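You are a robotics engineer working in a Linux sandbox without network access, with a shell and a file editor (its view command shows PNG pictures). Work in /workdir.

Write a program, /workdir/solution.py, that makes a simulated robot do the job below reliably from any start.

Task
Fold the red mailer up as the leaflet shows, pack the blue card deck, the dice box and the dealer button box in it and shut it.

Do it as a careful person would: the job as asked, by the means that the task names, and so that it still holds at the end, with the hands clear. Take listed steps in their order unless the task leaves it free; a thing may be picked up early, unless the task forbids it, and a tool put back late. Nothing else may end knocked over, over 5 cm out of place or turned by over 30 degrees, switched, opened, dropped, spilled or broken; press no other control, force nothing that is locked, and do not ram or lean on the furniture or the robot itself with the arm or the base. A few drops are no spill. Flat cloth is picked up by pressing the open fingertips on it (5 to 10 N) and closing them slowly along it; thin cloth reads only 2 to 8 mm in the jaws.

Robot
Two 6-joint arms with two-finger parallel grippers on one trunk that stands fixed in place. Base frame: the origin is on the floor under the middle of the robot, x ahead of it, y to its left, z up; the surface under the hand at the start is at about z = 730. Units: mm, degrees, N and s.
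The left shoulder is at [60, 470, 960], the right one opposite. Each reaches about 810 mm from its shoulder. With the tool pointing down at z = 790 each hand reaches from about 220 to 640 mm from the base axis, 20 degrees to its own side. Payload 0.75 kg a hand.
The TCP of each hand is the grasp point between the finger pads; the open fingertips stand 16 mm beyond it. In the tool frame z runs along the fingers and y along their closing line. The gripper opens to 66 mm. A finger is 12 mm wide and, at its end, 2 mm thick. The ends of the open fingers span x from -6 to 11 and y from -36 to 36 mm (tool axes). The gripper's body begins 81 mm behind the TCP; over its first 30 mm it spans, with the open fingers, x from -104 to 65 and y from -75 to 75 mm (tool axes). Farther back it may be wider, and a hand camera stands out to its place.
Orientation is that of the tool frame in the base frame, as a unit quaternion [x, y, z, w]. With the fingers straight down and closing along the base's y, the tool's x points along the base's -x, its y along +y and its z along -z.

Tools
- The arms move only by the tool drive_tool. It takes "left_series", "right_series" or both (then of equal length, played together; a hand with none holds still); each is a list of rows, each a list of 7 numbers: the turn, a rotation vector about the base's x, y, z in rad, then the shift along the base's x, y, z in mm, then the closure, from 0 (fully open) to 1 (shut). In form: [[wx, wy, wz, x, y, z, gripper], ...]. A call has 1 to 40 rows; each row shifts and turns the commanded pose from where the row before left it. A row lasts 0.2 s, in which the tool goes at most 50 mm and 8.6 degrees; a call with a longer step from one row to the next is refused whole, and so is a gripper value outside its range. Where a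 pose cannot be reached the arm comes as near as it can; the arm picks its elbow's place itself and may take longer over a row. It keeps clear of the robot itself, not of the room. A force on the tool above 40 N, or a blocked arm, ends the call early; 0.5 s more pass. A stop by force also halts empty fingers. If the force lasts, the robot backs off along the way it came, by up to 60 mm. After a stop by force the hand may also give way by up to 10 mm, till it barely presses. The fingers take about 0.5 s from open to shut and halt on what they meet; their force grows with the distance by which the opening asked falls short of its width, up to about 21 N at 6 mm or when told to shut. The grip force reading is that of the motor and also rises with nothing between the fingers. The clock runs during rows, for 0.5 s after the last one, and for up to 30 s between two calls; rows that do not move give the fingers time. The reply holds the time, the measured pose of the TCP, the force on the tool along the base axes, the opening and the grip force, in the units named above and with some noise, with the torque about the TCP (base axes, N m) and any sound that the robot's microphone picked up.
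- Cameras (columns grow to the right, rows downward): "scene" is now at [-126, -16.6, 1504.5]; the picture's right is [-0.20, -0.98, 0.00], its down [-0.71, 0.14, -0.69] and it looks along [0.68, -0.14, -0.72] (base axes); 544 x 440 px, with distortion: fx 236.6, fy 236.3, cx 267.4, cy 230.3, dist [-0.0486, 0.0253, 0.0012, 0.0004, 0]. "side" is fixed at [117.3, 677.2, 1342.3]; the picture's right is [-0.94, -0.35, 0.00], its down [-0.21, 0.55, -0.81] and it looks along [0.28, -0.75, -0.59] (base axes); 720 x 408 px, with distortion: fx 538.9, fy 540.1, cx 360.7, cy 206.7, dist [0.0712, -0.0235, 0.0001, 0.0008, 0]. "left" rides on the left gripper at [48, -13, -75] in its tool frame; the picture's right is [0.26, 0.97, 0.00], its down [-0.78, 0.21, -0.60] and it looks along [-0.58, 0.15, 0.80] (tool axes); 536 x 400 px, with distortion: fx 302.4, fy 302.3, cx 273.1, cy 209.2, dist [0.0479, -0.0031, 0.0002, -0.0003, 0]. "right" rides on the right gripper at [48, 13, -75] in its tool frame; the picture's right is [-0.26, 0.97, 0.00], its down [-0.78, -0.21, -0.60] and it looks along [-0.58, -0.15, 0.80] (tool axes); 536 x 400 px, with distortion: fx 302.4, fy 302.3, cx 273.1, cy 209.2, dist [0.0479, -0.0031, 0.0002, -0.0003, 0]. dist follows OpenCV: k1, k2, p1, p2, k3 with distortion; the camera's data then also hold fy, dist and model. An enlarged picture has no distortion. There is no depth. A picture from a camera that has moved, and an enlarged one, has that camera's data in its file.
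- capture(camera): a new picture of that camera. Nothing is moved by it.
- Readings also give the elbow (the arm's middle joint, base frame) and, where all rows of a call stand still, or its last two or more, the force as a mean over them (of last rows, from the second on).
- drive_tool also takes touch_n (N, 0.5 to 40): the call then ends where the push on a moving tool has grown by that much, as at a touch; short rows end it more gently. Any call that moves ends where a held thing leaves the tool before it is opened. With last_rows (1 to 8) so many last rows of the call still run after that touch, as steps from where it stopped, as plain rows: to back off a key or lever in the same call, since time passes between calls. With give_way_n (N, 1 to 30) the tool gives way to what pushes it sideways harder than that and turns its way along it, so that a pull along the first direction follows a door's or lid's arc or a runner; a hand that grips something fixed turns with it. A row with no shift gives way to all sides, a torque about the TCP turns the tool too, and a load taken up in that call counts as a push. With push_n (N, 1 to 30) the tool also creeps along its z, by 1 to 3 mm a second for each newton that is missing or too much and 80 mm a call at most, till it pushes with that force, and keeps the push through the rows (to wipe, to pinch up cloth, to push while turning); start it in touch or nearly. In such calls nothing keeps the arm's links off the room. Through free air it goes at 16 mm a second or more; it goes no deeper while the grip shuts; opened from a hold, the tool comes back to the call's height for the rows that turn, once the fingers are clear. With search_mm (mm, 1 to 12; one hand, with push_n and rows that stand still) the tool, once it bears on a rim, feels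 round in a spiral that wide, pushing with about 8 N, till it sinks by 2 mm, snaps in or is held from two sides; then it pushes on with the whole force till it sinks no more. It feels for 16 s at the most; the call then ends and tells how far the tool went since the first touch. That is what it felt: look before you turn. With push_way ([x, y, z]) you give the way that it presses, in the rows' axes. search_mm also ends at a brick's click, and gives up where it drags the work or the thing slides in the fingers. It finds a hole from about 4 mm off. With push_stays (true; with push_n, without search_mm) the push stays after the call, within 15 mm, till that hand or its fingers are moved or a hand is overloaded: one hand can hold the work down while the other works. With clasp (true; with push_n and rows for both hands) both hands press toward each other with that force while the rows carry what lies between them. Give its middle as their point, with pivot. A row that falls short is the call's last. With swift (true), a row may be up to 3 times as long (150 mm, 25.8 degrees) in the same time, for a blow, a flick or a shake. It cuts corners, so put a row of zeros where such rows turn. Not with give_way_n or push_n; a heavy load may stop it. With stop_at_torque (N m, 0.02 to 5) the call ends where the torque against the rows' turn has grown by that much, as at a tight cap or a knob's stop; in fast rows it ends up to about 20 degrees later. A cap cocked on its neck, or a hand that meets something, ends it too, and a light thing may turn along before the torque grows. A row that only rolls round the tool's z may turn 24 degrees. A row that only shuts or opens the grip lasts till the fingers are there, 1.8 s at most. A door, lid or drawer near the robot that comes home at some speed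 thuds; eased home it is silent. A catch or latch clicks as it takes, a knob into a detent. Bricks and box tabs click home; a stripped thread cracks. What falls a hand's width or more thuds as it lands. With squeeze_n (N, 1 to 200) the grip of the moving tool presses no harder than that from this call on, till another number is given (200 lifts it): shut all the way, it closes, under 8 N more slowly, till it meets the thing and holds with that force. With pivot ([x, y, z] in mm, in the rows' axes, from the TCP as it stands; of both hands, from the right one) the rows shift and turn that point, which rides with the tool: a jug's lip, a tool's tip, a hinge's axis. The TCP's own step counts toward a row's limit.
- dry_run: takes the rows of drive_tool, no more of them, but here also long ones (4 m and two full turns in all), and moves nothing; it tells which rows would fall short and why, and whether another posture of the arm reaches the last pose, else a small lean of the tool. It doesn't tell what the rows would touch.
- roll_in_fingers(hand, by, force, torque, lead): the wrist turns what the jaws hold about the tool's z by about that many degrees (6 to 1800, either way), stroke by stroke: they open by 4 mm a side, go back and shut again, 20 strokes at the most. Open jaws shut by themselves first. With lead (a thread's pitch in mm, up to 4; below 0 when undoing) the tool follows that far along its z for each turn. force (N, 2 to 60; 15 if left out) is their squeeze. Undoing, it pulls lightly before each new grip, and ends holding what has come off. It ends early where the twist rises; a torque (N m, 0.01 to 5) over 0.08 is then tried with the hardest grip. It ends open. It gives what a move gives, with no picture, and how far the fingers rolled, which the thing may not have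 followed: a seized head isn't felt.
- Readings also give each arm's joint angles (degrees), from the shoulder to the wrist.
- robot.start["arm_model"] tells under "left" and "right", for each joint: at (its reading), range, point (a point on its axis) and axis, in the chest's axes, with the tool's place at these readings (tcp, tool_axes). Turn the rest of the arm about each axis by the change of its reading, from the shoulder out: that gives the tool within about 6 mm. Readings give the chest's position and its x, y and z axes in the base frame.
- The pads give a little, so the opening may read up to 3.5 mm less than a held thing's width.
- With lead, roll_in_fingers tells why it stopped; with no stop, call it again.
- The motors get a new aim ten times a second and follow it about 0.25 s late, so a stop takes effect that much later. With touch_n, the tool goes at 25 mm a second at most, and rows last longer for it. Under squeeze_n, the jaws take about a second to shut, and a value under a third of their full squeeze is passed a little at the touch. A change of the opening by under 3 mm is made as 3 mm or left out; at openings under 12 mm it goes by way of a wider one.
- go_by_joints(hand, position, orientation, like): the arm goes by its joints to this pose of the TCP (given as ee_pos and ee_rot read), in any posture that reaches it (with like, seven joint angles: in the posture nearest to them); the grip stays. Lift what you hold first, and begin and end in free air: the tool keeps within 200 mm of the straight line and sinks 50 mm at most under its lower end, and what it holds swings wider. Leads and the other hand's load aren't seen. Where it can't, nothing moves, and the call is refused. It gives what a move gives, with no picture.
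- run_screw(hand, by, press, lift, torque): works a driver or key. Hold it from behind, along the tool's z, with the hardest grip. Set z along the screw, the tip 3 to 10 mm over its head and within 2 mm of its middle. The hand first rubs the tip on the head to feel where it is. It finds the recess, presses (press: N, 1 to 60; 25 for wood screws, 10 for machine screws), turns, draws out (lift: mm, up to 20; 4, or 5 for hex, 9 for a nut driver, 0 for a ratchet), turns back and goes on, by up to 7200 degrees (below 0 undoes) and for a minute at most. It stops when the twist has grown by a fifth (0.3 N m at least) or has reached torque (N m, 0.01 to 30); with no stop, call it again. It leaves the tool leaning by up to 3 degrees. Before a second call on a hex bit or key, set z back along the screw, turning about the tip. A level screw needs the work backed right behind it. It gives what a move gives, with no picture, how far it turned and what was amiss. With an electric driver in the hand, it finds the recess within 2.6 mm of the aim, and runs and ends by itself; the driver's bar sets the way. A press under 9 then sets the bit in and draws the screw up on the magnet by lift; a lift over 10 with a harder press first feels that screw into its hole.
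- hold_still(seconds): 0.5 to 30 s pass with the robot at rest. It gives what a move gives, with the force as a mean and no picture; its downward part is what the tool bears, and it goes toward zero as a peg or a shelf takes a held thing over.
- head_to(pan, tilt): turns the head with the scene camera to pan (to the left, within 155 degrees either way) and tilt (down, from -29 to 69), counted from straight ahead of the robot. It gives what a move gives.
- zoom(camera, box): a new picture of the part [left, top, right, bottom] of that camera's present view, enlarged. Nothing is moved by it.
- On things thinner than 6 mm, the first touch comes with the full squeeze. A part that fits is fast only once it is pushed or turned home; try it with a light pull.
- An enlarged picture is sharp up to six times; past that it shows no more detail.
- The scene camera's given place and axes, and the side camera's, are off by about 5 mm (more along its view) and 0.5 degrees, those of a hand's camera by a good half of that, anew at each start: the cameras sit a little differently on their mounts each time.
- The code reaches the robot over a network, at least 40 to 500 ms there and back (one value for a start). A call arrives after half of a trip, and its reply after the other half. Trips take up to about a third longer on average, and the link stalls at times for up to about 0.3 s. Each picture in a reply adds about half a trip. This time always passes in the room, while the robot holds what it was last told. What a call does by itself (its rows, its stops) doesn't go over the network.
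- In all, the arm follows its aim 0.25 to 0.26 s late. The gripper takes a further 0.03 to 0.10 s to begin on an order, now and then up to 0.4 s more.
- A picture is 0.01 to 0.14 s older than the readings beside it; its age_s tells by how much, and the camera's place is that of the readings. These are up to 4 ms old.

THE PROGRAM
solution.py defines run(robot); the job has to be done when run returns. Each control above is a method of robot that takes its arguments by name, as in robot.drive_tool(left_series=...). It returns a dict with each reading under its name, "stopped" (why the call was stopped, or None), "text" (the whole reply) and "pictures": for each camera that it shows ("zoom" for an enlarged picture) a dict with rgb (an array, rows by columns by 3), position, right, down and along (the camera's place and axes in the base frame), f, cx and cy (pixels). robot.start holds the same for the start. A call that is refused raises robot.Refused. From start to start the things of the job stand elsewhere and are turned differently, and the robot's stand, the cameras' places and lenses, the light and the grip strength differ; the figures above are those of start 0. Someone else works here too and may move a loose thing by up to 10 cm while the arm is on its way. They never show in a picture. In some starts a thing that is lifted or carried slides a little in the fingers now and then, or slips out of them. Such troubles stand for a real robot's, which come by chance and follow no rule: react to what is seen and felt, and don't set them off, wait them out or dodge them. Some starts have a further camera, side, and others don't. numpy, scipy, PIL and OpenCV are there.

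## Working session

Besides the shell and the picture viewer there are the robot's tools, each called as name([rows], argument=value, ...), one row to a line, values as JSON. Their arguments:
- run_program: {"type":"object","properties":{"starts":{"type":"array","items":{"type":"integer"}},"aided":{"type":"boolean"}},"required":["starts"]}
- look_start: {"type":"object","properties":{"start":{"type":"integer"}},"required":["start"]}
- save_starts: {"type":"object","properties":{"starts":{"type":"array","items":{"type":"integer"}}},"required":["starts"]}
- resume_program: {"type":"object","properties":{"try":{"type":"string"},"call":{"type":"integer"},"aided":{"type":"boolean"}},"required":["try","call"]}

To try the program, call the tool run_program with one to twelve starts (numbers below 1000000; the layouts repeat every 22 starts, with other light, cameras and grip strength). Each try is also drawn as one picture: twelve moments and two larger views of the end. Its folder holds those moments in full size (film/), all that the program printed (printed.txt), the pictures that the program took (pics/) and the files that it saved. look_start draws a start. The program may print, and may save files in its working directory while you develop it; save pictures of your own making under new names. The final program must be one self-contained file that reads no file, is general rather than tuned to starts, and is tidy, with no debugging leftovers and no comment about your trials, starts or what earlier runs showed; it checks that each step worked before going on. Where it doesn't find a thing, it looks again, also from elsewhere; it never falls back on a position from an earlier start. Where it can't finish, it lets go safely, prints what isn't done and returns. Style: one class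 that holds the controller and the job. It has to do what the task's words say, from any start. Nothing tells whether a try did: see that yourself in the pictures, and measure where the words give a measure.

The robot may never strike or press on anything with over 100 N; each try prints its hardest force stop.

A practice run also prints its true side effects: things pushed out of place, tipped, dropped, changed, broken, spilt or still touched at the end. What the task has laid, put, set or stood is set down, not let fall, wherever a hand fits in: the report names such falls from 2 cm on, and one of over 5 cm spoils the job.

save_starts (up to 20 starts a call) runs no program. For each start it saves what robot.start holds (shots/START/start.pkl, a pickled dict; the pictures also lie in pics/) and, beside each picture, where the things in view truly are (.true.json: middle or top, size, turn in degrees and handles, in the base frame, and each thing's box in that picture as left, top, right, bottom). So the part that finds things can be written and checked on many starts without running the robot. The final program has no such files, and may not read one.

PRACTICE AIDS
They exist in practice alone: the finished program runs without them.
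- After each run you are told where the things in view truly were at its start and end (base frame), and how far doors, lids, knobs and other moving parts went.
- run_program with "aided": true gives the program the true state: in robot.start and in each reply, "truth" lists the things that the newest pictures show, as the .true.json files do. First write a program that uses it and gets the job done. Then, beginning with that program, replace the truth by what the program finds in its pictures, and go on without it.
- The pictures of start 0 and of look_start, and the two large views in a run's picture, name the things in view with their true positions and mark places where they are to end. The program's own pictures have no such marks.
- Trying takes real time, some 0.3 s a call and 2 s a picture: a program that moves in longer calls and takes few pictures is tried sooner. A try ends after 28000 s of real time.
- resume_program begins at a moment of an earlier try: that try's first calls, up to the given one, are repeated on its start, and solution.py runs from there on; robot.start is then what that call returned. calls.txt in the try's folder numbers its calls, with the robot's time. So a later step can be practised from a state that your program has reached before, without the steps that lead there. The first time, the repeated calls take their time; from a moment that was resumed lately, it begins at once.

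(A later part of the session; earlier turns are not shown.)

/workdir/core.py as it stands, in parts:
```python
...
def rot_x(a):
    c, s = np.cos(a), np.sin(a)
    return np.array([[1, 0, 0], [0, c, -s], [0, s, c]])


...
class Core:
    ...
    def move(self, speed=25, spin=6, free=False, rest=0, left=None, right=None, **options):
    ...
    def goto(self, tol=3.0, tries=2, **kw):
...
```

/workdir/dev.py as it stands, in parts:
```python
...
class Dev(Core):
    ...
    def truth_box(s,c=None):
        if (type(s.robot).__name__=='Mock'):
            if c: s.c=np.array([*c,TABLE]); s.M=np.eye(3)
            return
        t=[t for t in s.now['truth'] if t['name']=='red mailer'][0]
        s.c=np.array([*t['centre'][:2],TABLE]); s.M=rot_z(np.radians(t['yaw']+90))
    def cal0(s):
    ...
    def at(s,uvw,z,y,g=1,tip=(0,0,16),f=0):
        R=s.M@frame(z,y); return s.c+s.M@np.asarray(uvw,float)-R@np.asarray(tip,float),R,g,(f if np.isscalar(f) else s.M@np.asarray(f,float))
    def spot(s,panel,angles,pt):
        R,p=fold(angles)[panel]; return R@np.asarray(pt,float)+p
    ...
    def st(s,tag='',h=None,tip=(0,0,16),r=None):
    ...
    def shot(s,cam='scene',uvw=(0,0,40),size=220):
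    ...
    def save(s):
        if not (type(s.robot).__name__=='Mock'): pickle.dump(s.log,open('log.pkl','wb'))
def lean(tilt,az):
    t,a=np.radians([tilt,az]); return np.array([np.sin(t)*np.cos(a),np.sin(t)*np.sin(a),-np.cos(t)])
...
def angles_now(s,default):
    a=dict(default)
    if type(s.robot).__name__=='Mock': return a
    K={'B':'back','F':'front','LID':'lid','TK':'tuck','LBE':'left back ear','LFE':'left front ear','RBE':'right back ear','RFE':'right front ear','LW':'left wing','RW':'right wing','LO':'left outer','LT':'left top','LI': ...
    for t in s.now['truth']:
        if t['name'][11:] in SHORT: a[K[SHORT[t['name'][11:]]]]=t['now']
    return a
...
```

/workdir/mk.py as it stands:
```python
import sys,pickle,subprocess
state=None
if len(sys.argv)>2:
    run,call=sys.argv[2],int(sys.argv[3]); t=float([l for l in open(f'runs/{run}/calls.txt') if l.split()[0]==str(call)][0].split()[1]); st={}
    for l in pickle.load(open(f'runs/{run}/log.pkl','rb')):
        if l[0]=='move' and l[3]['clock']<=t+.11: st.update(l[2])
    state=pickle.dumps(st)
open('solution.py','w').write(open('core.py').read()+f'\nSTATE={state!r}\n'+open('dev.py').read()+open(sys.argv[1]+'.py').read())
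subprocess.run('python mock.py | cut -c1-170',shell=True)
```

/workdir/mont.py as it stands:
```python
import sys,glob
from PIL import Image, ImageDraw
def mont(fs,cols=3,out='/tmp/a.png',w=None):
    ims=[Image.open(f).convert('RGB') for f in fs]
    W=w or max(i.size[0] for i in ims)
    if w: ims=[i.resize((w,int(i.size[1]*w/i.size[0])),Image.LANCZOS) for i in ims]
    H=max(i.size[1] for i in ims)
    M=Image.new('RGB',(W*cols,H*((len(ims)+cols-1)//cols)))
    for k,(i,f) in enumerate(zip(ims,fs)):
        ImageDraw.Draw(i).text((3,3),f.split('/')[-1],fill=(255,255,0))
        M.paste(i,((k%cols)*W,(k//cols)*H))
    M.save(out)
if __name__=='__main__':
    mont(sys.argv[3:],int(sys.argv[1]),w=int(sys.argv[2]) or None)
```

resume_program(try="032_start0", call=150, aided=true)

```text
start 0: the program ran to its end; ended at 403 s after 12 calls; force stops 0; side effects: mo box right side is still touched; mo box right inner is still touched; picture: runs/034_start0/film.png
truly, at the start (base frame, mm): red mailer middle [312.0, -46.0, 731.0], turned -83.0 degrees; blue card deck middle [551.0, 270.0, 739.0], turned -101.0 degrees; red mailer inside top [316.0, -45.0, 733.0], turned -83.0 degrees; dice box middle [527.0, -207.0, 739.0], turned 27.0 degrees; dealer button box middle [532.0, -305.0, 738.0], turned 78.0 degrees; red mailer left back ear middle [388.0, 86.0, 731.0], turned to 0.0 degrees (shut 90.0, open 0.0); red mailer left outer wall middle [295.0, 86.0, 731.0], turned to -0.0 degrees (shut 90.0, open 0.0); red mailer left wall top middle [291.0, 123.0, 731.0], turned to 0.0 degrees (shut 90.0, open 0.0); red mailer left inner wall middle [286.0, 159.0, 731.0], turned to 0.0 degrees (shut 90.0, open 0.0); red mailer back wall middle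 [404.0, -34.0, 731.0], turned to -0.0 degrees (shut 90.0, open 0.0); red mailer left front ear middle [206.0, 63.0, 731.0], turned to -0.0 degrees (shut 90.0, open 0.0); red mailer left lid wing middle [481.0, 89.0, 731.0], turned to 0.0 degrees (shut 90.0, open 0.0); red mailer right inner wall middle [338.0, -251.0, 731.0], turned to 0.0 degrees (shut 90.0, open 0.0); red mailer right wall top middle [333.0, -214.0, 731.0], turned to 0.0 degrees (shut 90.0, open 0.0); red mailer right back ear middle [418.0, -154.0, 731.0], turned to 0.0 degrees (shut 90.0, open 0.0); red mailer right outer wall middle [329.0, -177.0, 731.0], turned to -0.0 degrees (shut 90.0, open 0.0)
truly, at the end (base frame, mm): red mailer middle [348.0, 4.0, 732.0], turned -83.0 degrees; blue card deck middle [553.0, 286.0, 739.0], turned -120.0 degrees; red mailer inside top [352.0, 4.0, 733.0], turned -83.0 degrees; dice box middle [582.0, -193.0, 739.0], turned 9.0 degrees; dealer button box middle [532.0, -305.0, 738.0], turned 78.0 degrees; red mailer right inner wall middle [358.0, -82.0, 771.0], turned to 116.1 degrees (shut 90.0, open 0.0); red mailer right outer wall middle [360.0, -94.0, 766.0], turned to 89.7 degrees (shut 90.0, open 0.0); red mailer right front ear middle [326.0, -95.0, 765.0], turned to 89.5 degrees (shut 90.0, open 0.0); red mailer right wall top middle [359.0, -92.0, 802.0], turned to 51.1 degrees (shut 90.0, open 0.0); red mailer right back ear middle [391.0, -87.0, 764.0], turned to 89.5 degrees (shut 90.0, open 0.0); red mailer left lid wing middle [405.0, 123.0, 856.0], turned to 1.5 degrees (shut 90.0, open 0.0); red mailer lid middle [419.0, 12.0, 856.0], turned to -12.6 degrees (shut 90.0, open 0.0); red mailer tuck flap middle [433.0, 14.0, 942.0], turned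 to 8.2 degrees (shut 90.0, open 0.0); red mailer front wall middle [288.0, -4.0, 765.0], turned to 88.0 degrees (shut 90.0, open 0.0); red mailer back wall middle [406.0, 11.0, 766.0], turned to 90.2 degrees (shut 90.0, open 0.0); red mailer right lid wing middle [432.0, -100.0, 856.0], turned to 0.1 degrees (shut 90.0, open 0.0)
truly, parts that move: red mailer left back ear turns from 90 (shut) to 0 (open) degrees: 0 at the start, 0 to 81.8 on the way, 81.8 at the end; red mailer left outer wall turns from 90 (shut) to 0 (open) degrees: -0 at the start, -0 to 0.1 on the way, 0.1 at the end; red mailer left wall top turns from 90 (shut) to 0 (open) degrees: 0 at the start, -0.1 to 0 on the way, -0.1 at the end; red mailer left inner wall turns from 90 (shut) to 0 (open) degrees: 0 at the start, 0 to 0 on the way, -0 at the end; red mailer back wall turns from 90 (shut) to 0 (open) degrees: -0 at the start, -0 to 91.5 on the way, 90.2 at the end; red mailer left front ear turns from 90 (shut) to 0 (open) degrees: -0 at the start, -0 to 84.5 on the way, 84.5 at the end; red mailer left lid wing turns from 90 (shut) to 0 (open) degrees: 0 at the start, 0 to 1.7 on the way, 1.5 at the end; red mailer right inner wall turns from 90 (shut) to 0 (open) degrees: 0 at the start, 0 to 120.9 on the way, 116.1 at the end
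knee115    t=376 box [358.0, 2.0, 731.0] 1 tilt 0 r:[ -2.1 -48.1  60.4] F[-3.3 -8.1  6.7] w54  B=60.6 F=88.1 LBE=81.8 LFE=84.5 LO=0.1 LT=-0.1 RBE=94.1 RFE=93.0 RI=75.2 RO=90.4 RT=35.2 
left       t=382 box [358.0, 2.0, 731.0] 1 tilt 0  B=61.0 F=88.1 LID=-15.0 LT=-0.1 RBE=93.4 RFE=89.9 RI=75.6 RO=90.3 RT=37.0 RW=0.1 
behind     t=388 box [357.0, 3.0, 731.0] 1 tilt 0 l:[164.1  62.7  97.8] F[-15.5   7.9   4. ] w0  B=62.1 F=88.0 LBE=81.8 LID=-14.4 LW=1.5 RBE=93.1 RFE=89.6 RI=75.3 RO=90.1 RT=38.0 TK=8.3 
pushed     t=392 box [352.0, 6.0, 731.0] 4 tilt 0 l:[ 73.   68.  140.3] F[10.4 -4.  -3.8] w0  B=91.5 F=88.0 LID=-10.5 LW=1.7 RBE=89.5 RFE=89.4 RI=74.3 RO=88.8 RT=40.4 RW=0.1 TK=8.3 
knee145    t=394 box [349.0, 12.0, 731.0] 5 tilt 0 r:[ -2.8 -57.8  39.9] F[-3.2 -6.   3.4] w38  B=91.1 F=88.0 LID=-11.5 LW=1.5 RBE=89.4 RFE=89.2 RI=94.5 RO=86.7 RT=48.1 RW=0.1 TK=8.2 
knee165    t=395 box [348.0, 10.0, 731.0] 6 tilt 0 r:[ -5.3 -72.6  28.1] F[1.3 2.4 4. ] w24  B=90.7 F=88.0 LID=-12.4 LW=1.5 RBE=89.5 RFE=89.5 RI=113.9 RO=89.2 RT=47.6 RW=0.1 TK=8.2 
pinch      t=397 box [347.0, 15.0, 732.0] 6 tilt 0 r:[ -4.3 -87.5  26.3] F[1.9 5.2 7.3] w8  B=90.7 F=88.0 LID=-11.7 LW=1.5 RBE=89.9 RFE=89.9 RI=120.9 RO=90.4 RT=58.6 RW=0.1 TK=8.2 
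press      t=399 box [348.0, 15.0, 732.0] 6 tilt 0 r:[ -4.  -87.1  26.1] F[-2.4 -1.  18.4] w8  B=90.8 F=88.0 LID=-11.6 LW=1.5 RBE=89.9 RFE=89.9 RI=119.5 RO=90.4 RT=60.1 RW=0.1 TK=8.2 
opened     t=403 box [348.0, 4.0, 732.0] 7 tilt 0 r:[ -4.4 -93.6  23.5] F[1.6 2.9 0.1] w20  B=90.2 F=88.0 LID=-12.6 LW=1.5 RBE=89.5 RFE=89.5 RI=116.1 RO=89.7 RT=51.1 RW=0.1 TK=8.2
```

View /workdir/runs/034_start0/film.png

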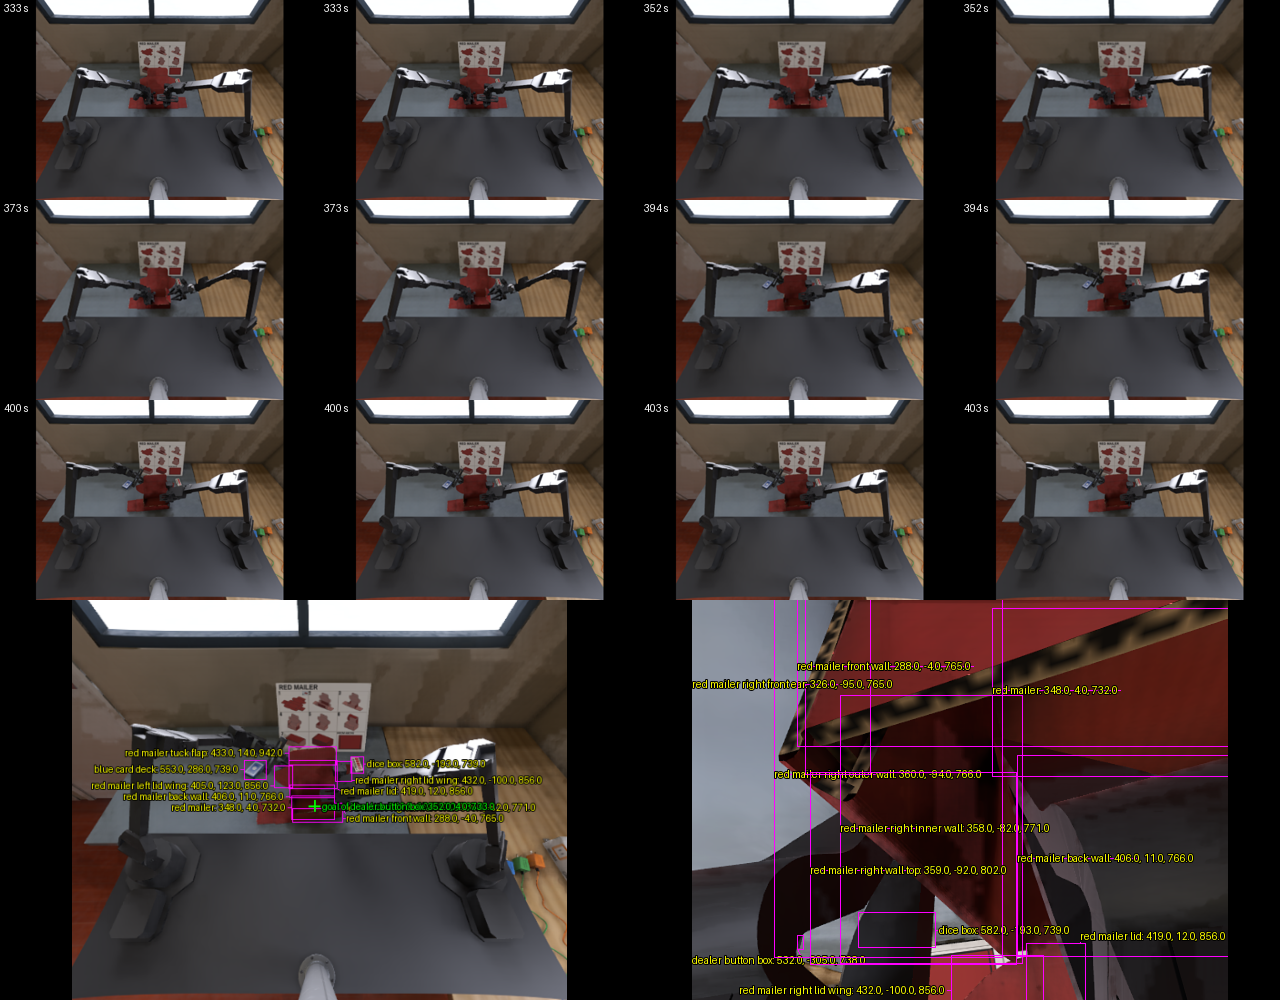

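```bash
cd /workdir; ls runs/034_start0 runs/034_start0/pics; cat runs/034_start0/printed.txt | cut -c1-250
```

```text
runs/034_start0:
calls.txt
film
film.png
log.pkl
pics
printed.txt
solution.py

runs/034_start0/pics:
210_scene.json
210_scene.png
211_zoom.json
211_zoom.png
knee115    t=376 box [358.0, 2.0, 731.0] 1 tilt 0 r:[ -2.1 -48.1  60.4] F[-3.3 -8.1  6.7] w54  B=60.6 F=88.1 LBE=81.8 LFE=84.5 LO=0.1 LT=-0.1 RBE=94.1 RFE=93.0 RI=75.2 RO=90.4 RT=35.2 
left       t=382 box [358.0, 2.0, 731.0] 1 tilt 0  B=61.0 F=88.1 LID=-15.0 LT=-0.1 RBE=93.4 RFE=89.9 RI=75.6 RO=90.3 RT=37.0 RW=0.1 
behind     t=388 box [357.0, 3.0, 731.0] 1 tilt 0 l:[164.1  62.7  97.8] F[-15.5   7.9   4. ] w0  B=62.1 F=88.0 LBE=81.8 LID=-14.4 LW=1.5 RBE=93.1 RFE=89.6 RI=75.3 RO=90.1 RT=38.0 TK=8.3 
pushed     t=392 box [352.0, 6.0, 731.0] 4 tilt 0 l:[ 73.   68.  140.3] F[10.4 -4.  -3.8] w0  B=91.5 F=88.0 LID=-10.5 LW=1.7 RBE=89.5 RFE=89.4 RI=74.3 RO=88.8 RT=40.4 RW=0.1 TK=8.3 
knee145    t=394 box [349.0, 12.0, 731.0] 5 tilt 0 r:[ -2.8 -57.8  39.9] F[-3.2 -6.   3.4] w38  B=91.1 F=88.0 LID=-11.5 LW=1.5 RBE=89.4 RFE=89.2 RI=94.5 RO=86.7 RT=48.1 RW=0.1 TK=8.2 
knee165    t=395 box [348.0, 10.0, 731.0] 6 tilt 0 r:[ -5.3 -72.6  28.1] F[1.3 2.4 4. ] w24  B=90.7 F=88.0 LID=-12.4 LW=1.5 RBE=89.5 RFE=89.5 RI=113.9 RO=89.2 RT=47.6 RW=0.1 TK=8.2 
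pinch      t=397 box [347.0, 15.0, 732.0] 6 tilt 0 r:[ -4.3 -87.5  26.3] F[1.9 5.2 7.3] w8  B=90.7 F=88.0 LID=-11.7 LW=1.5 RBE=89.9 RFE=89.9 RI=120.9 RO=90.4 RT=58.6 RW=0.1 TK=8.2 
press      t=399 box [348.0, 15.0, 732.0] 6 tilt 0 r:[ -4.  -87.1  26.1] F[-2.4 -1.  18.4] w8  B=90.8 F=88.0 LID=-11.6 LW=1.5 RBE=89.9 RFE=89.9 RI=119.5 RO=90.4 RT=60.1 RW=0.1 TK=8.2 
opened     t=403 box [348.0, 4.0, 732.0] 7 tilt 0 r:[ -4.4 -93.6  23.5] F[1.6 2.9 0.1] w20  B=90.2 F=88.0 LID=-12.6 LW=1.5 RBE=89.5 RFE=89.5 RI=116.1 RO=89.7 RT=51.1 RW=0.1 TK=8.2 
```

```bash
cd /workdir; python mont.py 1 1000 runs/034_start0/pics/211_zoom.png; ls runs/034_start0/film; grep -i -n "side\|hint" /dev/null
```

```text
00_333s.png
01_333s.png
02_352s.png
03_352s.png
04_373s.png
05_373s.png
06_394s.png
07_394s.png
08_400s.png
09_400s.png
10_403s.png
11_403s.png
```

View /tmp/a.png

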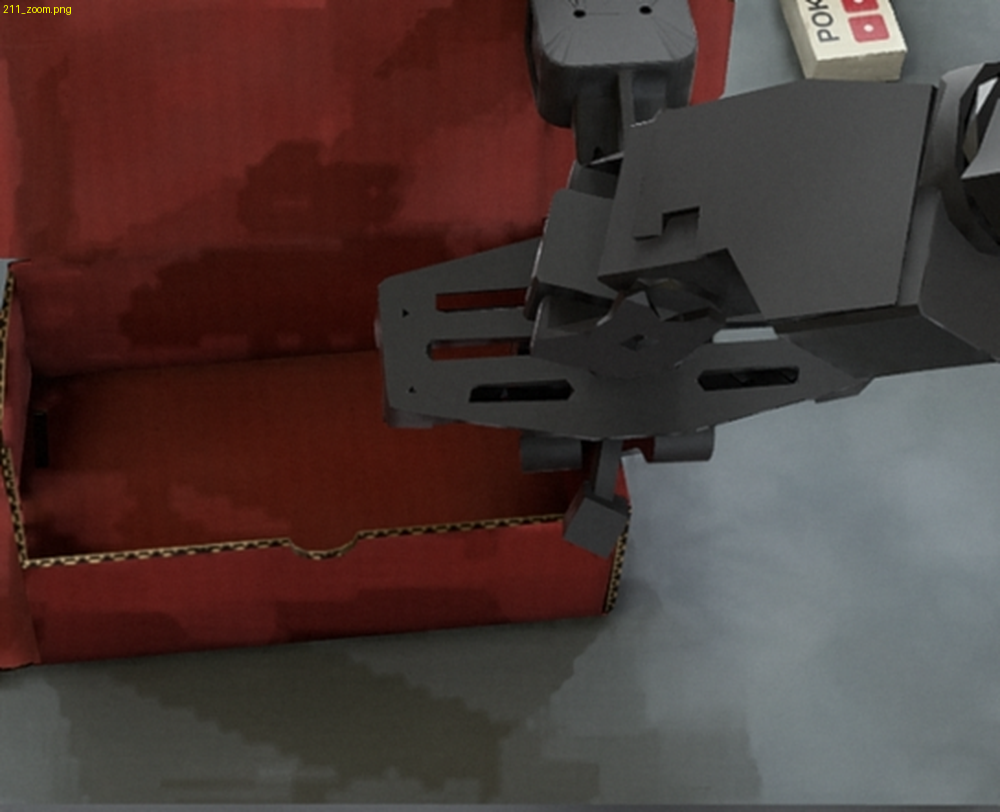

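```bash
cd /workdir; ls runs/*/pics | grep -c png; for d in runs/00[1-9]*; do echo $d $(ls $d/pics | grep png | tr '\n' ' ' | cut -c1-200); done
```

```text
327
runs/002_start0 000_left.png 000_right.png 000_scene.png 000_side.png 003_scene.png 004_zoom.png 005_zoom.png 006_zoom.png 007_zoom.png 008_zoom.png 009_zoom.png 010_zoom.png 011_zoom.png
runs/003_start0 000_left.png 000_right.png 000_scene.png 000_side.png 023_right.png 024_side.png 025_zoom.png 026_scene.png 027_zoom.png 029_right.png 030_side.png 031_zoom.png 032_scene.png 033_zoom.png 035_side.png
runs/004_start0 000_left.png 000_right.png 000_scene.png 000_side.png 005_scene.png 006_zoom.png 007_zoom.png 008_zoom.png 009_zoom.png 010_zoom.png 013_left.png 015_left.png 017_left.png 020_left.png 022_left.png 02
runs/004_start5 000_left.png 000_right.png 000_scene.png 000_side.png 005_scene.png 006_zoom.png 007_zoom.png 008_zoom.png 009_zoom.png 010_zoom.png 013_left.png 015_left.png 017_left.png 020_left.png 022_left.png 02
runs/005_start0 000_left.png 000_right.png 000_scene.png 000_side.png 015_right.png 016_scene.png 017_zoom.png 019_right.png 021_right.png 024_right.png 026_right.png 029_right.png 031_right.png 033_right.png 036_rig
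runs/006_start0 000_left.png 000_right.png 000_scene.png 000_side.png 018_right.png 020_right.png 023_right.png 025_right.png 029_right.png 031_right.png 036_right.png 038_right.png 043_right.png 045_right.png 050_ri
runs/007_start0 000_left.png 000_right.png 000_scene.png 000_side.png 027_right.png 032_right.png
runs/008_start0 000_left.png 000_right.png 000_scene.png 000_side.png
runs/009_start0 000_left.png 000_right.png 000_scene.png 000_side.png
```

```bash
cd /workdir; python mont.py 3 640 runs/002_start0/pics/00[4-9]_zoom.png
```

```text
(no output)
```

View /tmp/a.png

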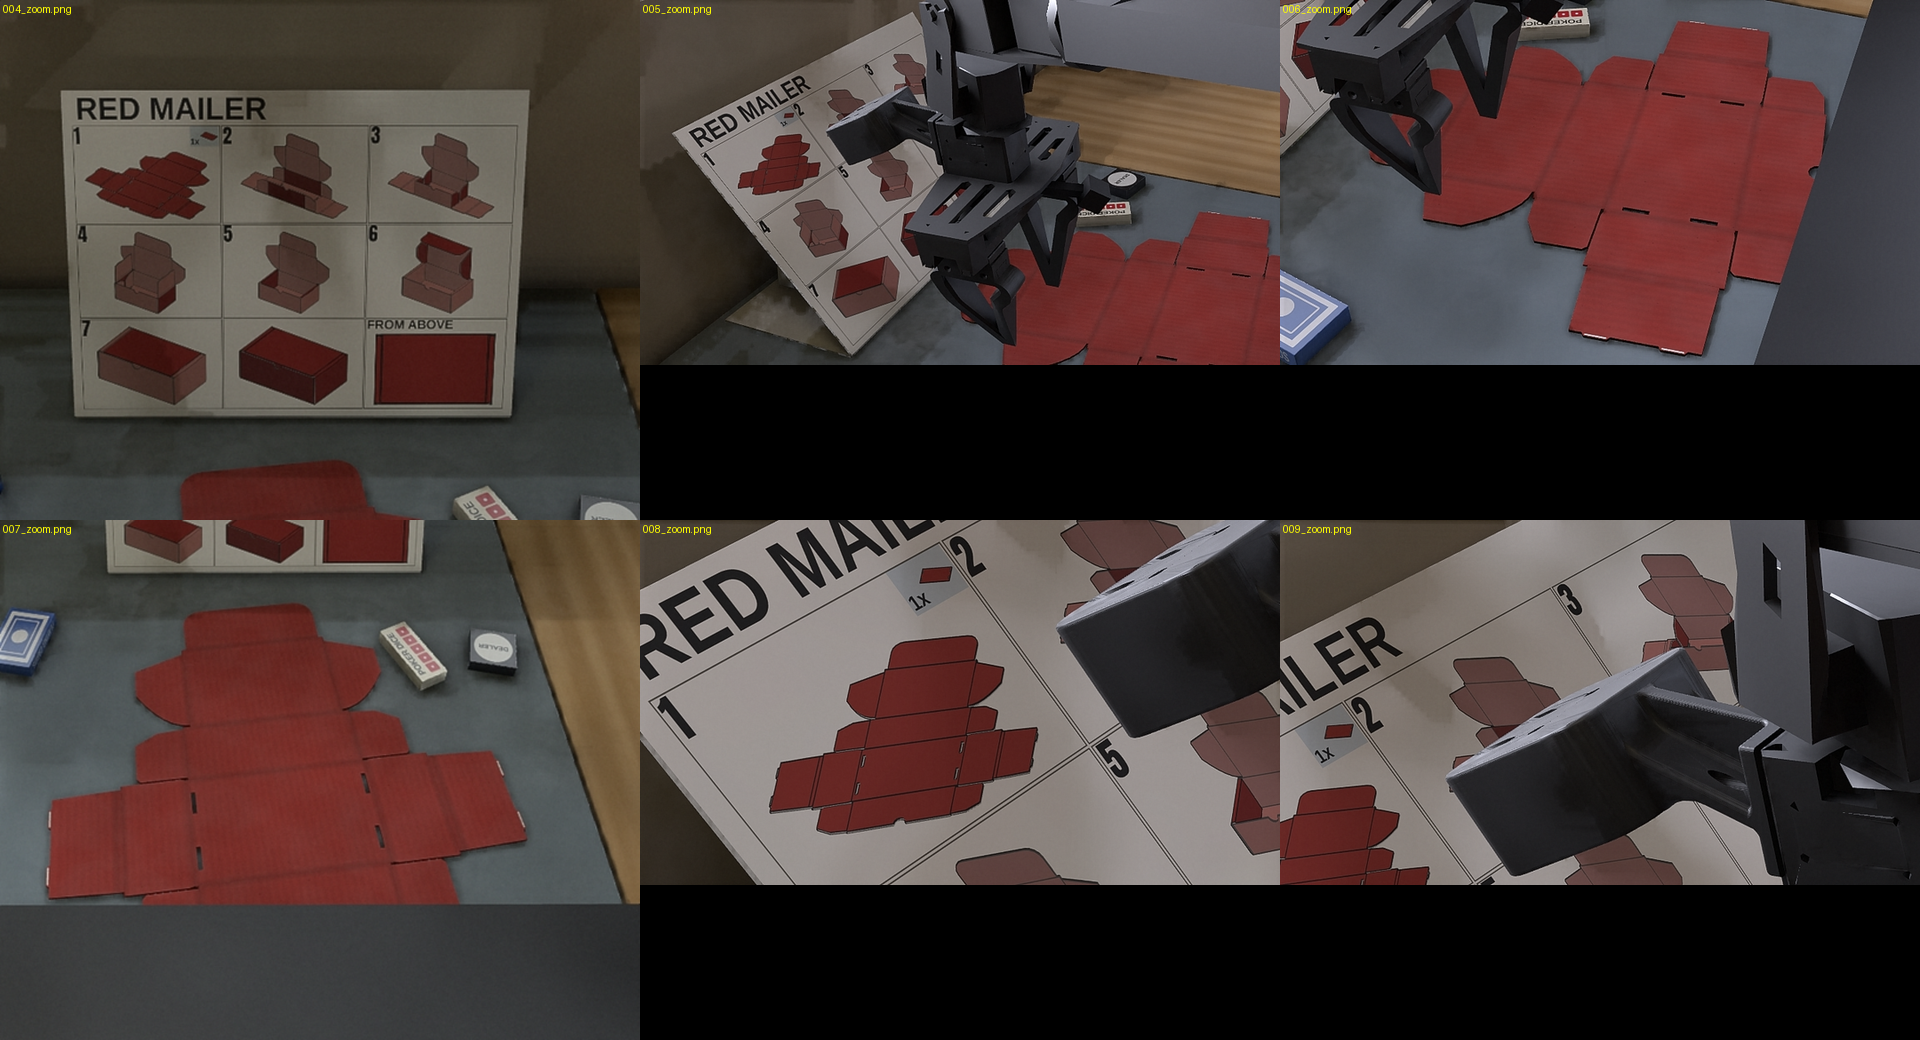

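```bash
cd /workdir; for r in 029 030 031 032; do echo == $r; grep -E "RI=|RT=" runs/${r}_start0/printed.txt | sed -E 's/box \[[^]]*\] [-0-9]+ tilt [0-9.]+//; s/ (B|F|LBE|LFE|LID|TK|LO|LT|LI|RW|LW)=[-0-9.]+//g' | cut -c1-150; done
```

```text
== 029
ear 1      t=303  r:[ -40.4 -136.8   24.6] F[-6.2 -3.3  3.8] w0  RBE=-9.2 RO=0.1 RT=0.7 
ear 2      t=306  r:[ -7.  -89.1  31.3] F[-6.5 -7.2  3.9] w0  RBE=-9.2 RT=0.7 
ear        t=309  r:[-36.9 -54.   28.2] F[-6.7 -9.6  2.4] w0  RBE=-9.2 RT=0.7 
ear up     t=311   RBE=-9.2 RT=0.7 
ear 1      t=326  r:[  23.2 -107.9   18.3] F[ 7.   1.  -6.6] w0  RBE=74.5 RT=0.7 
ear 2      t=329  r:[  0.5 -51.9  31. ] F[-1.2 -2.3 -0.3] w0  RBE=42.0 RT=0.7 
ear        t=332  r:[ 27.5 -20.3  19.4] F[-4.8 -6.1  4.6] w0  RBE=42.0 RT=0.7 
front in   t=342  r:[-96.  -18.6  37.4] F[-6.9 -7.1  2.7] w0  RBE=42.0 RT=0.7 
front      t=345   RBE=42.0 RT=0.7 
turned     t=351   RBE=42.0 RT=0.6 
in         t=362  r:[  -1.  -239.6   -0.7] F[ -5.6 -11.8   8.5] w66  RBE=42.0 RT=0.6 
lift15     t=364  r:[  -0.8 -237.9   17.4] F[ -7.8 -14.8   4.3] w66  RBE=42.0 RI=8.0 RT=7.9 
lift28     t=366  r:[  -1.  -232.2   31.6] F[ -8.7 -15.4   5.2] w66  RBE=42.0 RI=14.3 RT=13.9 
lift40     t=368  r:[  -0.8 -226.    41.6] F[-10.  -15.8   6.6] w66  RBE=42.0 RI=24.0 RT=14.7 
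rel        t=370  r:[   2.1 -247.2   49.9] F[ 8.   7.6 -3.5] w66  RBE=42.0 RI=6.7 RO=0.3 RT=-0.6 
end        t=370   RBE=42.0 RFE=86.2 RI=6.7 RO=0.3 RT=-0.6 
== 030
behind     t=295  r:[-117.2 -138.3   23.6] F[-3.  -4.1  4.1] w0  RFE=-21.4 RO=0.1 RT=0.9 
ear 1      t=298  r:[ -41.2 -131.9   26.3] F[-6.7 -3.   3.4] w0  RBE=-9.4 RFE=34.7 RO=0.1 RT=0.9 
ear        t=303  r:[-53.1 -54.9  27.1] F[-6.5 -9.1  4.1] w0  RBE=-9.4 RFE=168.6 RO=0.1 RT=0.9 
behind     t=315  r:[ 116.5 -136.2   22.6] F[-6.6 -3.9  4.3] w0  RBE=-9.4 RO=0.1 RT=0.9 
ear 1      t=318  r:[  37.3 -128.7   28.3] F[ 7.3  2.3 -7.8] w0  RBE=50.8 RFE=88.2 RO=0.1 RT=0.9 
ear        t=322  r:[ 52.9 -55.4  25.8] F[-4.9 -8.9  3. ] w0  RBE=161.1 RFE=88.2 RO=0.1 RT=0.9 
front in   t=333  r:[-67.7 -51.6  49.9] F[ -8.6 -11.6   9.9] w0  RBE=84.1 RFE=88.2 RO=0.1 RT=0.8 
front      t=336   RBE=84.1 RFE=88.2 RT=0.8 
turned     t=343   RBE=84.1 RFE=88.2 RT=0.8 
in         t=353  r:[  -1.3 -239.7   -0.6] F[ -5.8 -14.2   8.5] w66  RBE=84.1 RFE=88.2 RO=0.1 RT=0.8 
lift25     t=356  r:[  -1.2 -234.    28.5] F[ -7.4 -14.8   5. ] w66  RBE=84.1 RFE=88.2 RI=13.1 RT=12.7 
lift48     t=359  r:[  -1.  -217.4   50.7] F[ -6.  -14.6   7.4] w66  RBE=84.1 RFE=88.2 RI=36.2 RT=13.8 
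rel        t=362  r:[  -2.  -246.5   57.8] F[ 6.5  7.2 -4.6] w66  RBE=84.1 RFE=88.2 RI=13.7 RO=0.1 RT=-0.6 
under      t=379  r:[  -4.2 -218.     7. ] F[-4.6 -3.3  4. ] w66  RBE=84.1 RFE=88.1 RI=14.8 RO=1.1 RT=0.9 
up         t=384  r:[ -4.8 -95.9 123.6] F[-6.3 -5.5  2.2] w66  RBE=84.1 RFE=88.3 RI=26.6 RO=77.2 RT=8.3 
knee30     t=386  r:[ -4.  -70.9 118.4] F[-6.3 -6.8  3.8] w65  RBE=90.1 RFE=89.7 RI=26.3 RO=90.1 RT=8.0 
knee60     t=388  r:[ -3.4 -54.4 101.3] F[-6.7 -7.5  3.2] w66  RBE=91.8 RFE=90.1 RI=38.9 RO=90.4 RT=21.6 
knee90     t=389  r:[ -3.6 -46.6  84.1] F[-2.6 -3.5  4.6] w65  RBE=93.2 RFE=90.1 RI=47.0 RO=90.4 RT=34.5 
shut       t=407  r:[ -6.  -44.2  66.1] F[-5.5 -7.3  2. ] w0  RBE=84.1 RFE=88.2 RI=27.1 RO=44.3 RT=15.8 
open       t=410  r:[ -7.1 -44.3  65.1] F[-7.4 -9.7  1.5] w62  RBE=84.1 RFE=88.2 RI=27.1 RO=44.3 RT=15.8 
knee115    t=412  r:[ -6.5 -49.3  50.8] F[-5.4 -7.3  2.9] w53  RBE=84.1 RFE=88.2 RI=27.1 RO=44.3 RT=15.8 
knee135    t=414  r:[ -8.2 -58.5  34.5] F[-4.  -3.8  1.9] w45  RBE=84.1 RFE=88.2 RI=27.1 RO=44.3 RT=15.8 
knee155    t=415  r:[ -6.4 -68.5  25.6] F[0.7 1.3 4.8] w33  RBE=84.1 RFE=88.2 RI=34.3 RO=36.2 RT=18.6 
pinch      t=418  r:[ -6.2 -95.4  18.1] F[-5.7 -9.1  4.4] w2  RBE=84.1 RFE=90.9 RI=35.4 RO=30.0 RT=19.2 
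press      t=420  r:[ -4.6 -95.3  14.3] F[-3.  -6.2 10. ] w2  RBE=84.1 RFE=90.8 RI=28.0 RO=35.2 RT=16.3 
== 031
in         t=345  r:[  -1.8 -239.7   -0.9] F[ -2.7 -12.7  11.5] w66  RBE=84.1 RFE=88.2 RO=0.1 RT=0.8 
lift25     t=348  r:[  -1.4 -233.6   27.2] F[ -7.8 -17.1   5.4] w66  RBE=84.1 RFE=88.2 RI=12.6 RT=12.1 
lift48     t=352  r:[  -1.7 -219.3   48.9] F[ -6.9 -15.3   7.4] w66  RBE=84.1 RFE=88.2 RI=33.8 RT=13.8 
rel        t=354  r:[  -1.  -248.    56.3] F[ 6.2  7.4 -4.7] w66  RBE=84.1 RFE=88.2 RI=12.8 RO=0.2 RT=-0.4 
under      t=363  r:[  -5.9 -218.7    5.7] F[-5.1 -3.5  3.4] w66  RBE=84.1 RFE=88.2 RI=13.8 RO=1.0 RT=0.8 
up         t=368  r:[ -5.5 -74.5 114.2] F[-6.1 -6.5  2.2] w66  RBE=90.6 RFE=90.0 RI=24.2 RO=90.4 RT=8.1 
knee       t=371  r:[ -6.6 -54.9  82.8] F[-5.8 -7.2  3.4] w15  RBE=85.8 RFE=88.9 RI=74.9 RO=83.3 RT=15.3 
open       t=374  r:[ -7.3 -42.1  81.9] F[ 5.9  9.5 -1.6] w66  RBE=84.1 RFE=88.2 RI=92.0 RO=44.3 RT=13.3 
knee105    t=377  r:[ -6.7 -39.2  76.7] F[ 0.   2.1 15.7] w57  RBE=91.1 RFE=88.2 RI=101.0 RO=51.4 RT=12.8 
knee125    t=378  r:[ -6.2 -31.4  77.3] F[-1.2  5.4 24.3] w50  RBE=112.6 RFE=88.2 RI=100.8 RO=63.0 RT=12.4 
knee145    t=380  r:[ -6.1 -30.1  75.3] F[-1.4  8.5 28. ] w39  RBE=133.0 RFE=88.2 RI=100.4 RO=72.7 RT=12.3 
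knee160    t=381  r:[ -6.1 -33.5  70.6] F[ 0.3 14.5 29.5] w27  RBE=152.7 RFE=88.5 RI=100.2 RO=79.9 RT=12.3 
pinch      t=382  r:[ -6.1 -56.1  60.2] F[-0.6 -1.2  1.6] w13  RBE=154.1 RFE=88.8 RI=113.8 RO=80.9 RT=8.4 
press      t=386  r:[ -5.6 -57.2  57.2] F[ 0.4 11.1 24.7] w0  RBE=151.5 RFE=89.7 RI=114.5 RO=80.1 RT=6.7 
== 032
in         t=344  r:[  -0.3 -239.1   -0.6] F[ -6.5 -16.3  11. ] w66  RBE=84.1 RFE=88.2 RO=0.1 RT=0.8 
lift25     t=347  r:[  -0.4 -234.3   25.7] F[ -7.8 -17.8   5.7] w66  RBE=84.1 RFE=88.2 RI=12.1 RT=11.5 
lift48     t=350  r:[   0.  -219.3   48.3] F[ -8.5 -16.7   7.7] w66  RBE=84.1 RFE=88.2 RI=33.6 RT=13.2 
rel        t=352  r:[   0.1 -245.8   55.3] F[ 5.7  7.8 -5.5] w66  RBE=84.1 RFE=88.2 RI=12.3 RO=0.2 RT=-0.5 
under      t=361  r:[  -3.4 -218.8    7.3] F[-5.6 -3.   4.6] w66  RBE=84.1 RFE=88.2 RI=13.6 RO=1.3 RT=1.0 
up         t=366  r:[ -4.7 -72.6 115.2] F[-6.  -6.9  3.4] w65  RBE=90.7 RFE=90.0 RI=24.9 RO=90.4 RT=8.7 
off        t=369  r:[  -4.4 -223.4   99.3] F[-3.8 -1.1  4.5] w66  RBE=84.1 RFE=88.2 RI=14.3 RO=42.4 RT=1.4 
up2        t=373  r:[ -5.1 -72.6 116.5] F[-5.2 -5.7  3.7] w65  RBE=90.7 RFE=90.0 RI=24.5 RO=90.4 RT=8.7 
knee75     t=375  r:[ -3.7 -48.8  92. ] F[ 0.3 -1.5 -3.9] w65  RBE=93.3 RFE=90.1 RI=35.7 RO=90.4 RT=35.2 
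knee115    t=377  r:[ -1.7 -47.9  61.2] F[-4.3 -8.9  5.5] w54  RBE=94.4 RFE=91.8 RI=72.1 RO=90.4 RT=36.8 
knee145    t=379  r:[ -1.4 -60.1  47.5] F[ -7.7 -13.   16.6] w41  RBE=90.1 RFE=89.5 RI=106.3 RO=89.7 RT=23.6 
knee165    t=381  r:[ -0.4 -67.8  46.7] F[-4.4 -4.7 20.7] w40  RBE=90.1 RFE=89.5 RI=107.7 RO=89.7 RT=23.6 
pinch      t=382  r:[ -0.5 -80.2  45.3] F[-0.6  3.2 19. ] w40  RBE=90.0 RFE=89.5 RI=108.2 RO=89.7 RT=23.2 
press      t=385  r:[ -0.4 -80.6  44.6] F[-5.7 -4.3 33.1] w39  RBE=90.1 RFE=89.5 RI=108.8 RO=89.8 RT=23.4 
```

```bash
cd /workdir
cat > e26.py <<'EOF'
def run(robot):
    s=Dev(robot); s.cal0(); s.truth_box((358,2)); MOCK=type(robot).__name__=='Mock'
    ang=angles_now(s,{'front':88,'back':61,'lid':-15,'tuck':8,'left front ear':85,'right front ear':88,'left back ear':82,'right back ear':84})
    h,H='right','left'; sg=-1; u=-5
    def T(v,w,tilt,g=0,finger=1,f=0,back=0):
        z=rot_x(-sg*np.radians(tilt))@lean(back,0); y=rot_x(-sg*np.radians(tilt))@[0,1,0]
        return s.at((u,sg*v,w),z,y,g,(0,sg*finger*33*(1-g),16),f)
    def on(o,k,r):
        t=np.interp(k,[0,35,70,120,180],[0,10,35,80,90])
        p=s.spot(h+' inner',{h+' outer':o,h+' top':t,h+' inner':k-t},(0,sg*(173+r),-2.5)); return sg*p[1],p[2]
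    tip=lambda finger,g=0:(0,sg*finger*33*(1-g),16)
    def K(k,r,t,back):
        v,w=on(90,k,r); return T(v,w,t,max(0,1-(101-v)/np.cos(np.radians(t))/66),-1,back=back)
    if MOCK: s.move(left=[s.at((0,34,3),lean(24,-90),(-1,0,0))],right=[T(225,100,62,0,-1)]); s.st('pre')
    s.state(ignore=('right back ear','right front ear','right outer','right top','right inner'),**ang)
    o=(lean(24,-90),(-1,0,0))
    s.move(left=[s.at((0,34,4),*o),s.at((0,45,40),*o),s.at((0,90,110),*o),s.at((20,230,130),lean(40,-90),(-1,0,0))],speed=15); s.st('left')
    def L(b,l,v,g,f=0): return s.on('lid',{'back':b,'lid':l},(182,v,0),(0,-1,0),(0,0,1),g,f=f)
    b,l=ang['back'],ang['lid']
    s.goto(left=[L(b,l,175,0)],tol=4); s.move(left=[L(b,l,72,0)],speed=15); s.st('around','left')
    s.state(ignore=('right back ear','right front ear','lid','left wing','right outer','right top','right inner'),**dict(ang,back=90,lid=-10))
    s.move(left=[L(b,l,72,1)],rest=3); s.st('pinched','left')
    s.move(left=[L(x,y,72,1) for x,y in((75,l+2),(85,l+4),(92,l+7))],speed=8,rest=1); s.st('upright','left')
    s.move(left=[L(92,l+7,72,1,10)],rest=1); s.st('pressed','left'); s.truth_box()
    s.move(**{h:[T(*on(o,k,r),t,0,-1,back=bk) for o,k,r,t,bk in((40,15,30,62,0),(55,20,27,62,2),(72,25,24,62,5),(90,30,22,60,8))]},speed=12); s.st('up2',h,tip(-1))
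    def seg(*keys):
        path=[K(*a) for a in keys]; s.move(**{h:path},speed=4); s.st(f'knee{keys[-1][0]}',h,tip(-1,path[-1][2]))
    seg((45,24,54,11),(60,27,47,14),(75,31,38,17))
    seg((90,35,28,18),(105,39,19,18),(120,43,11,18))
    seg((135,47,6,18),(150,51,2,18),(165,54,0,18))
    s.move(**{h:[T(94.5,16,0,1,-1,back=18)]},speed=4,rest=3); s.st('pinch',h)
    s.move(**{h:[T(94.5,15,0,1,-1,12,back=18)]},speed=4,rest=3); s.st('press',h)
    s.move(**{h:[T(94.5,16,0,1,-1,0,back=18),T(84.5,16,0,.7,-1,0,back=18)]},rest=3); s.st('opened',h)
    s.shot('scene',uvw=(0,sg*60,40),size=170)
    s.save()
EOF
python mk.py e26 032_start0 149
```

```text
pre        l[49,42,93,32,30,113] r[8,31,132,88,61,-70] 
left       l[17,13,123,57,47,66] r[8,31,132,88,61,-70] l:rail-left back ear=5
around     l[23,57,86,109,77,79] r[8,31,132,88,61,-70] l:d405-table=11
pinched    l[23,57,86,109,77,79] r[8,31,132,88,61,-70] l:d405-table=11
upright    l[27,47,104,114,78,32] r[8,31,132,88,61,-70] l:d405-table=11
pressed    l[27,47,104,114,78,32] r[8,31,132,88,61,-70] l:d405-table=19
up2        l[27,47,104,114,78,32] r[35,32,127,121,47,-73] r:rail-table=22
knee75     l[27,47,104,114,78,32] r[49,24,121,118,11,-60] r:q5=11
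knee120    l[27,47,104,114,78,32] r[58,31,103,-20,29,75] r:jump=-69 r:q5=6
knee165    l[27,47,104,114,78,32] r[59,37,97,-25,39,78] 
pinch      l[27,47,104,114,78,32] r[59,37,98,-25,38,78] 
press      l[27,47,104,114,78,32] r[59,37,98,-25,38,78] 
opened     l[27,47,104,114,78,32] r[59,37,98,-25,38,78] 
```

```bash
cd /workdir; python - <<'EOF'
t=open('e26.py').read()
t=t.replace("(0,-1,0),(0,0,1),g,f=f)","(0,-1,0),(0,0,-1),g,f=f)").replace("u=-5","u=-8")
t=t.replace("(40,15,30,62,0),(55,20,27,62,2),(72,25,24,62,5),(90,30,22,60,8)","(40,15,30,62,0),(55,20,27,62,0),(72,25,24,62,0),(90,30,22,60,0)")
t=t.replace("seg((45,24,54,11),(60,27,47,14),(75,31,38,17))","seg((45,24,54,0),(60,27,47,0),(75,31,38,0))")
t=t.replace("seg((90,35,28,18),(105,39,19,18),(120,43,11,18))","seg((90,35,28,2),(105,39,19,7),(120,43,11,12))")
t=t.replace("seg((135,47,6,18),(150,51,2,18),(165,54,0,18))","seg((135,47,6,15),(150,51,2,16),(165,54,0,16))").replace("back=18","back=16")
t=t.replace("s.st('pressed','left'); s.truth_box()","s.st('pressed','left'); s.truth_box(); s.state(ignore=('right back ear','right front ear','right outer','right top','right inner'),**dict(ang,back=90,lid=-10))")
open('e26.py','w').write(t)
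EOF
python mk.py e26 032_start0 149
```

```text
pre        l[49,42,93,32,30,113] r[8,30,132,89,61,-70] 
left       l[17,13,123,57,47,66] r[8,30,132,89,61,-70] l:rail-left back ear=5
around     l[23,57,86,109,77,-101] r[8,30,132,89,61,-70] 
pinched    l[23,57,86,109,77,-101] r[8,30,132,89,61,-70] 
upright    l[27,47,104,114,78,-148] r[8,30,132,89,61,-70] 
pressed    l[27,47,104,114,78,-148] r[8,30,132,89,61,-70] 
up2        l[27,47,104,114,78,-148] r[32,33,122,105,50,-62] r:rail-table=22
knee75     l[27,47,104,114,78,-148] r[41,27,112,66,30,-15] r:d405-right wing=1
knee120    l[27,47,104,114,78,-148] r[55,32,100,-7,32,62] r:d405-right wing=-1 r:d405-lid=-0 r:d405-tuck=7
knee165    l[27,47,104,114,78,-148] r[59,37,96,-21,40,75] r:d405-lid=5 r:d405-right wing=4
pinch      l[27,47,104,114,78,-148] r[59,37,98,-22,39,75] 
press      l[27,47,104,114,78,-148] r[59,37,98,-22,39,75] 
opened     l[27,47,104,114,78,-148] r[59,37,98,-22,39,75] 
```

```bash
cd /workdir; python - <<'EOF'
t=open('e26.py').read()
t=t.replace("u=-8","u=-13").replace("(60,27,47,0),(75,31,38,0))","(60,27,47,1),(75,31,38,3))")
t=t.replace("seg((90,35,28,2),(105,39,19,7),(120,43,11,12))","seg((90,35,28,7),(105,39,19,12),(120,43,11,16))")
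t=t.replace("seg((135,47,6,15),(150,51,2,16),(165,54,0,16))","seg((135,47,6,16),(150,51,2,16),(165,54,0,16))")
open('e26.py','w').write(t)
EOF
python mk.py e26 032_start0 149 | tail -7
```

```text
up2        l[27,47,104,114,78,-148] r[32,33,123,106,50,-63] r:rail-table=22
knee75     l[27,47,104,114,78,-148] r[43,26,115,71,26,-18] r:d405-right wing=5
knee120    l[27,47,104,114,78,-148] r[58,31,103,-16,29,72] r:d405-right wing=4 r:q5=21
knee165    l[27,47,104,114,78,-148] r[60,37,97,-22,40,76] r:fP-front=5 r:fM-front=6
pinch      l[27,47,104,114,78,-148] r[59,37,98,-22,39,76] r:fP-front=4 r:fM-front=4
press      l[27,47,104,114,78,-148] r[59,37,98,-22,39,76] r:fP-front=4 r:fM-front=4
opened     l[27,47,104,114,78,-148] r[59,37,98,-22,39,76] r:fP-front=4 r:fM-front=4
```

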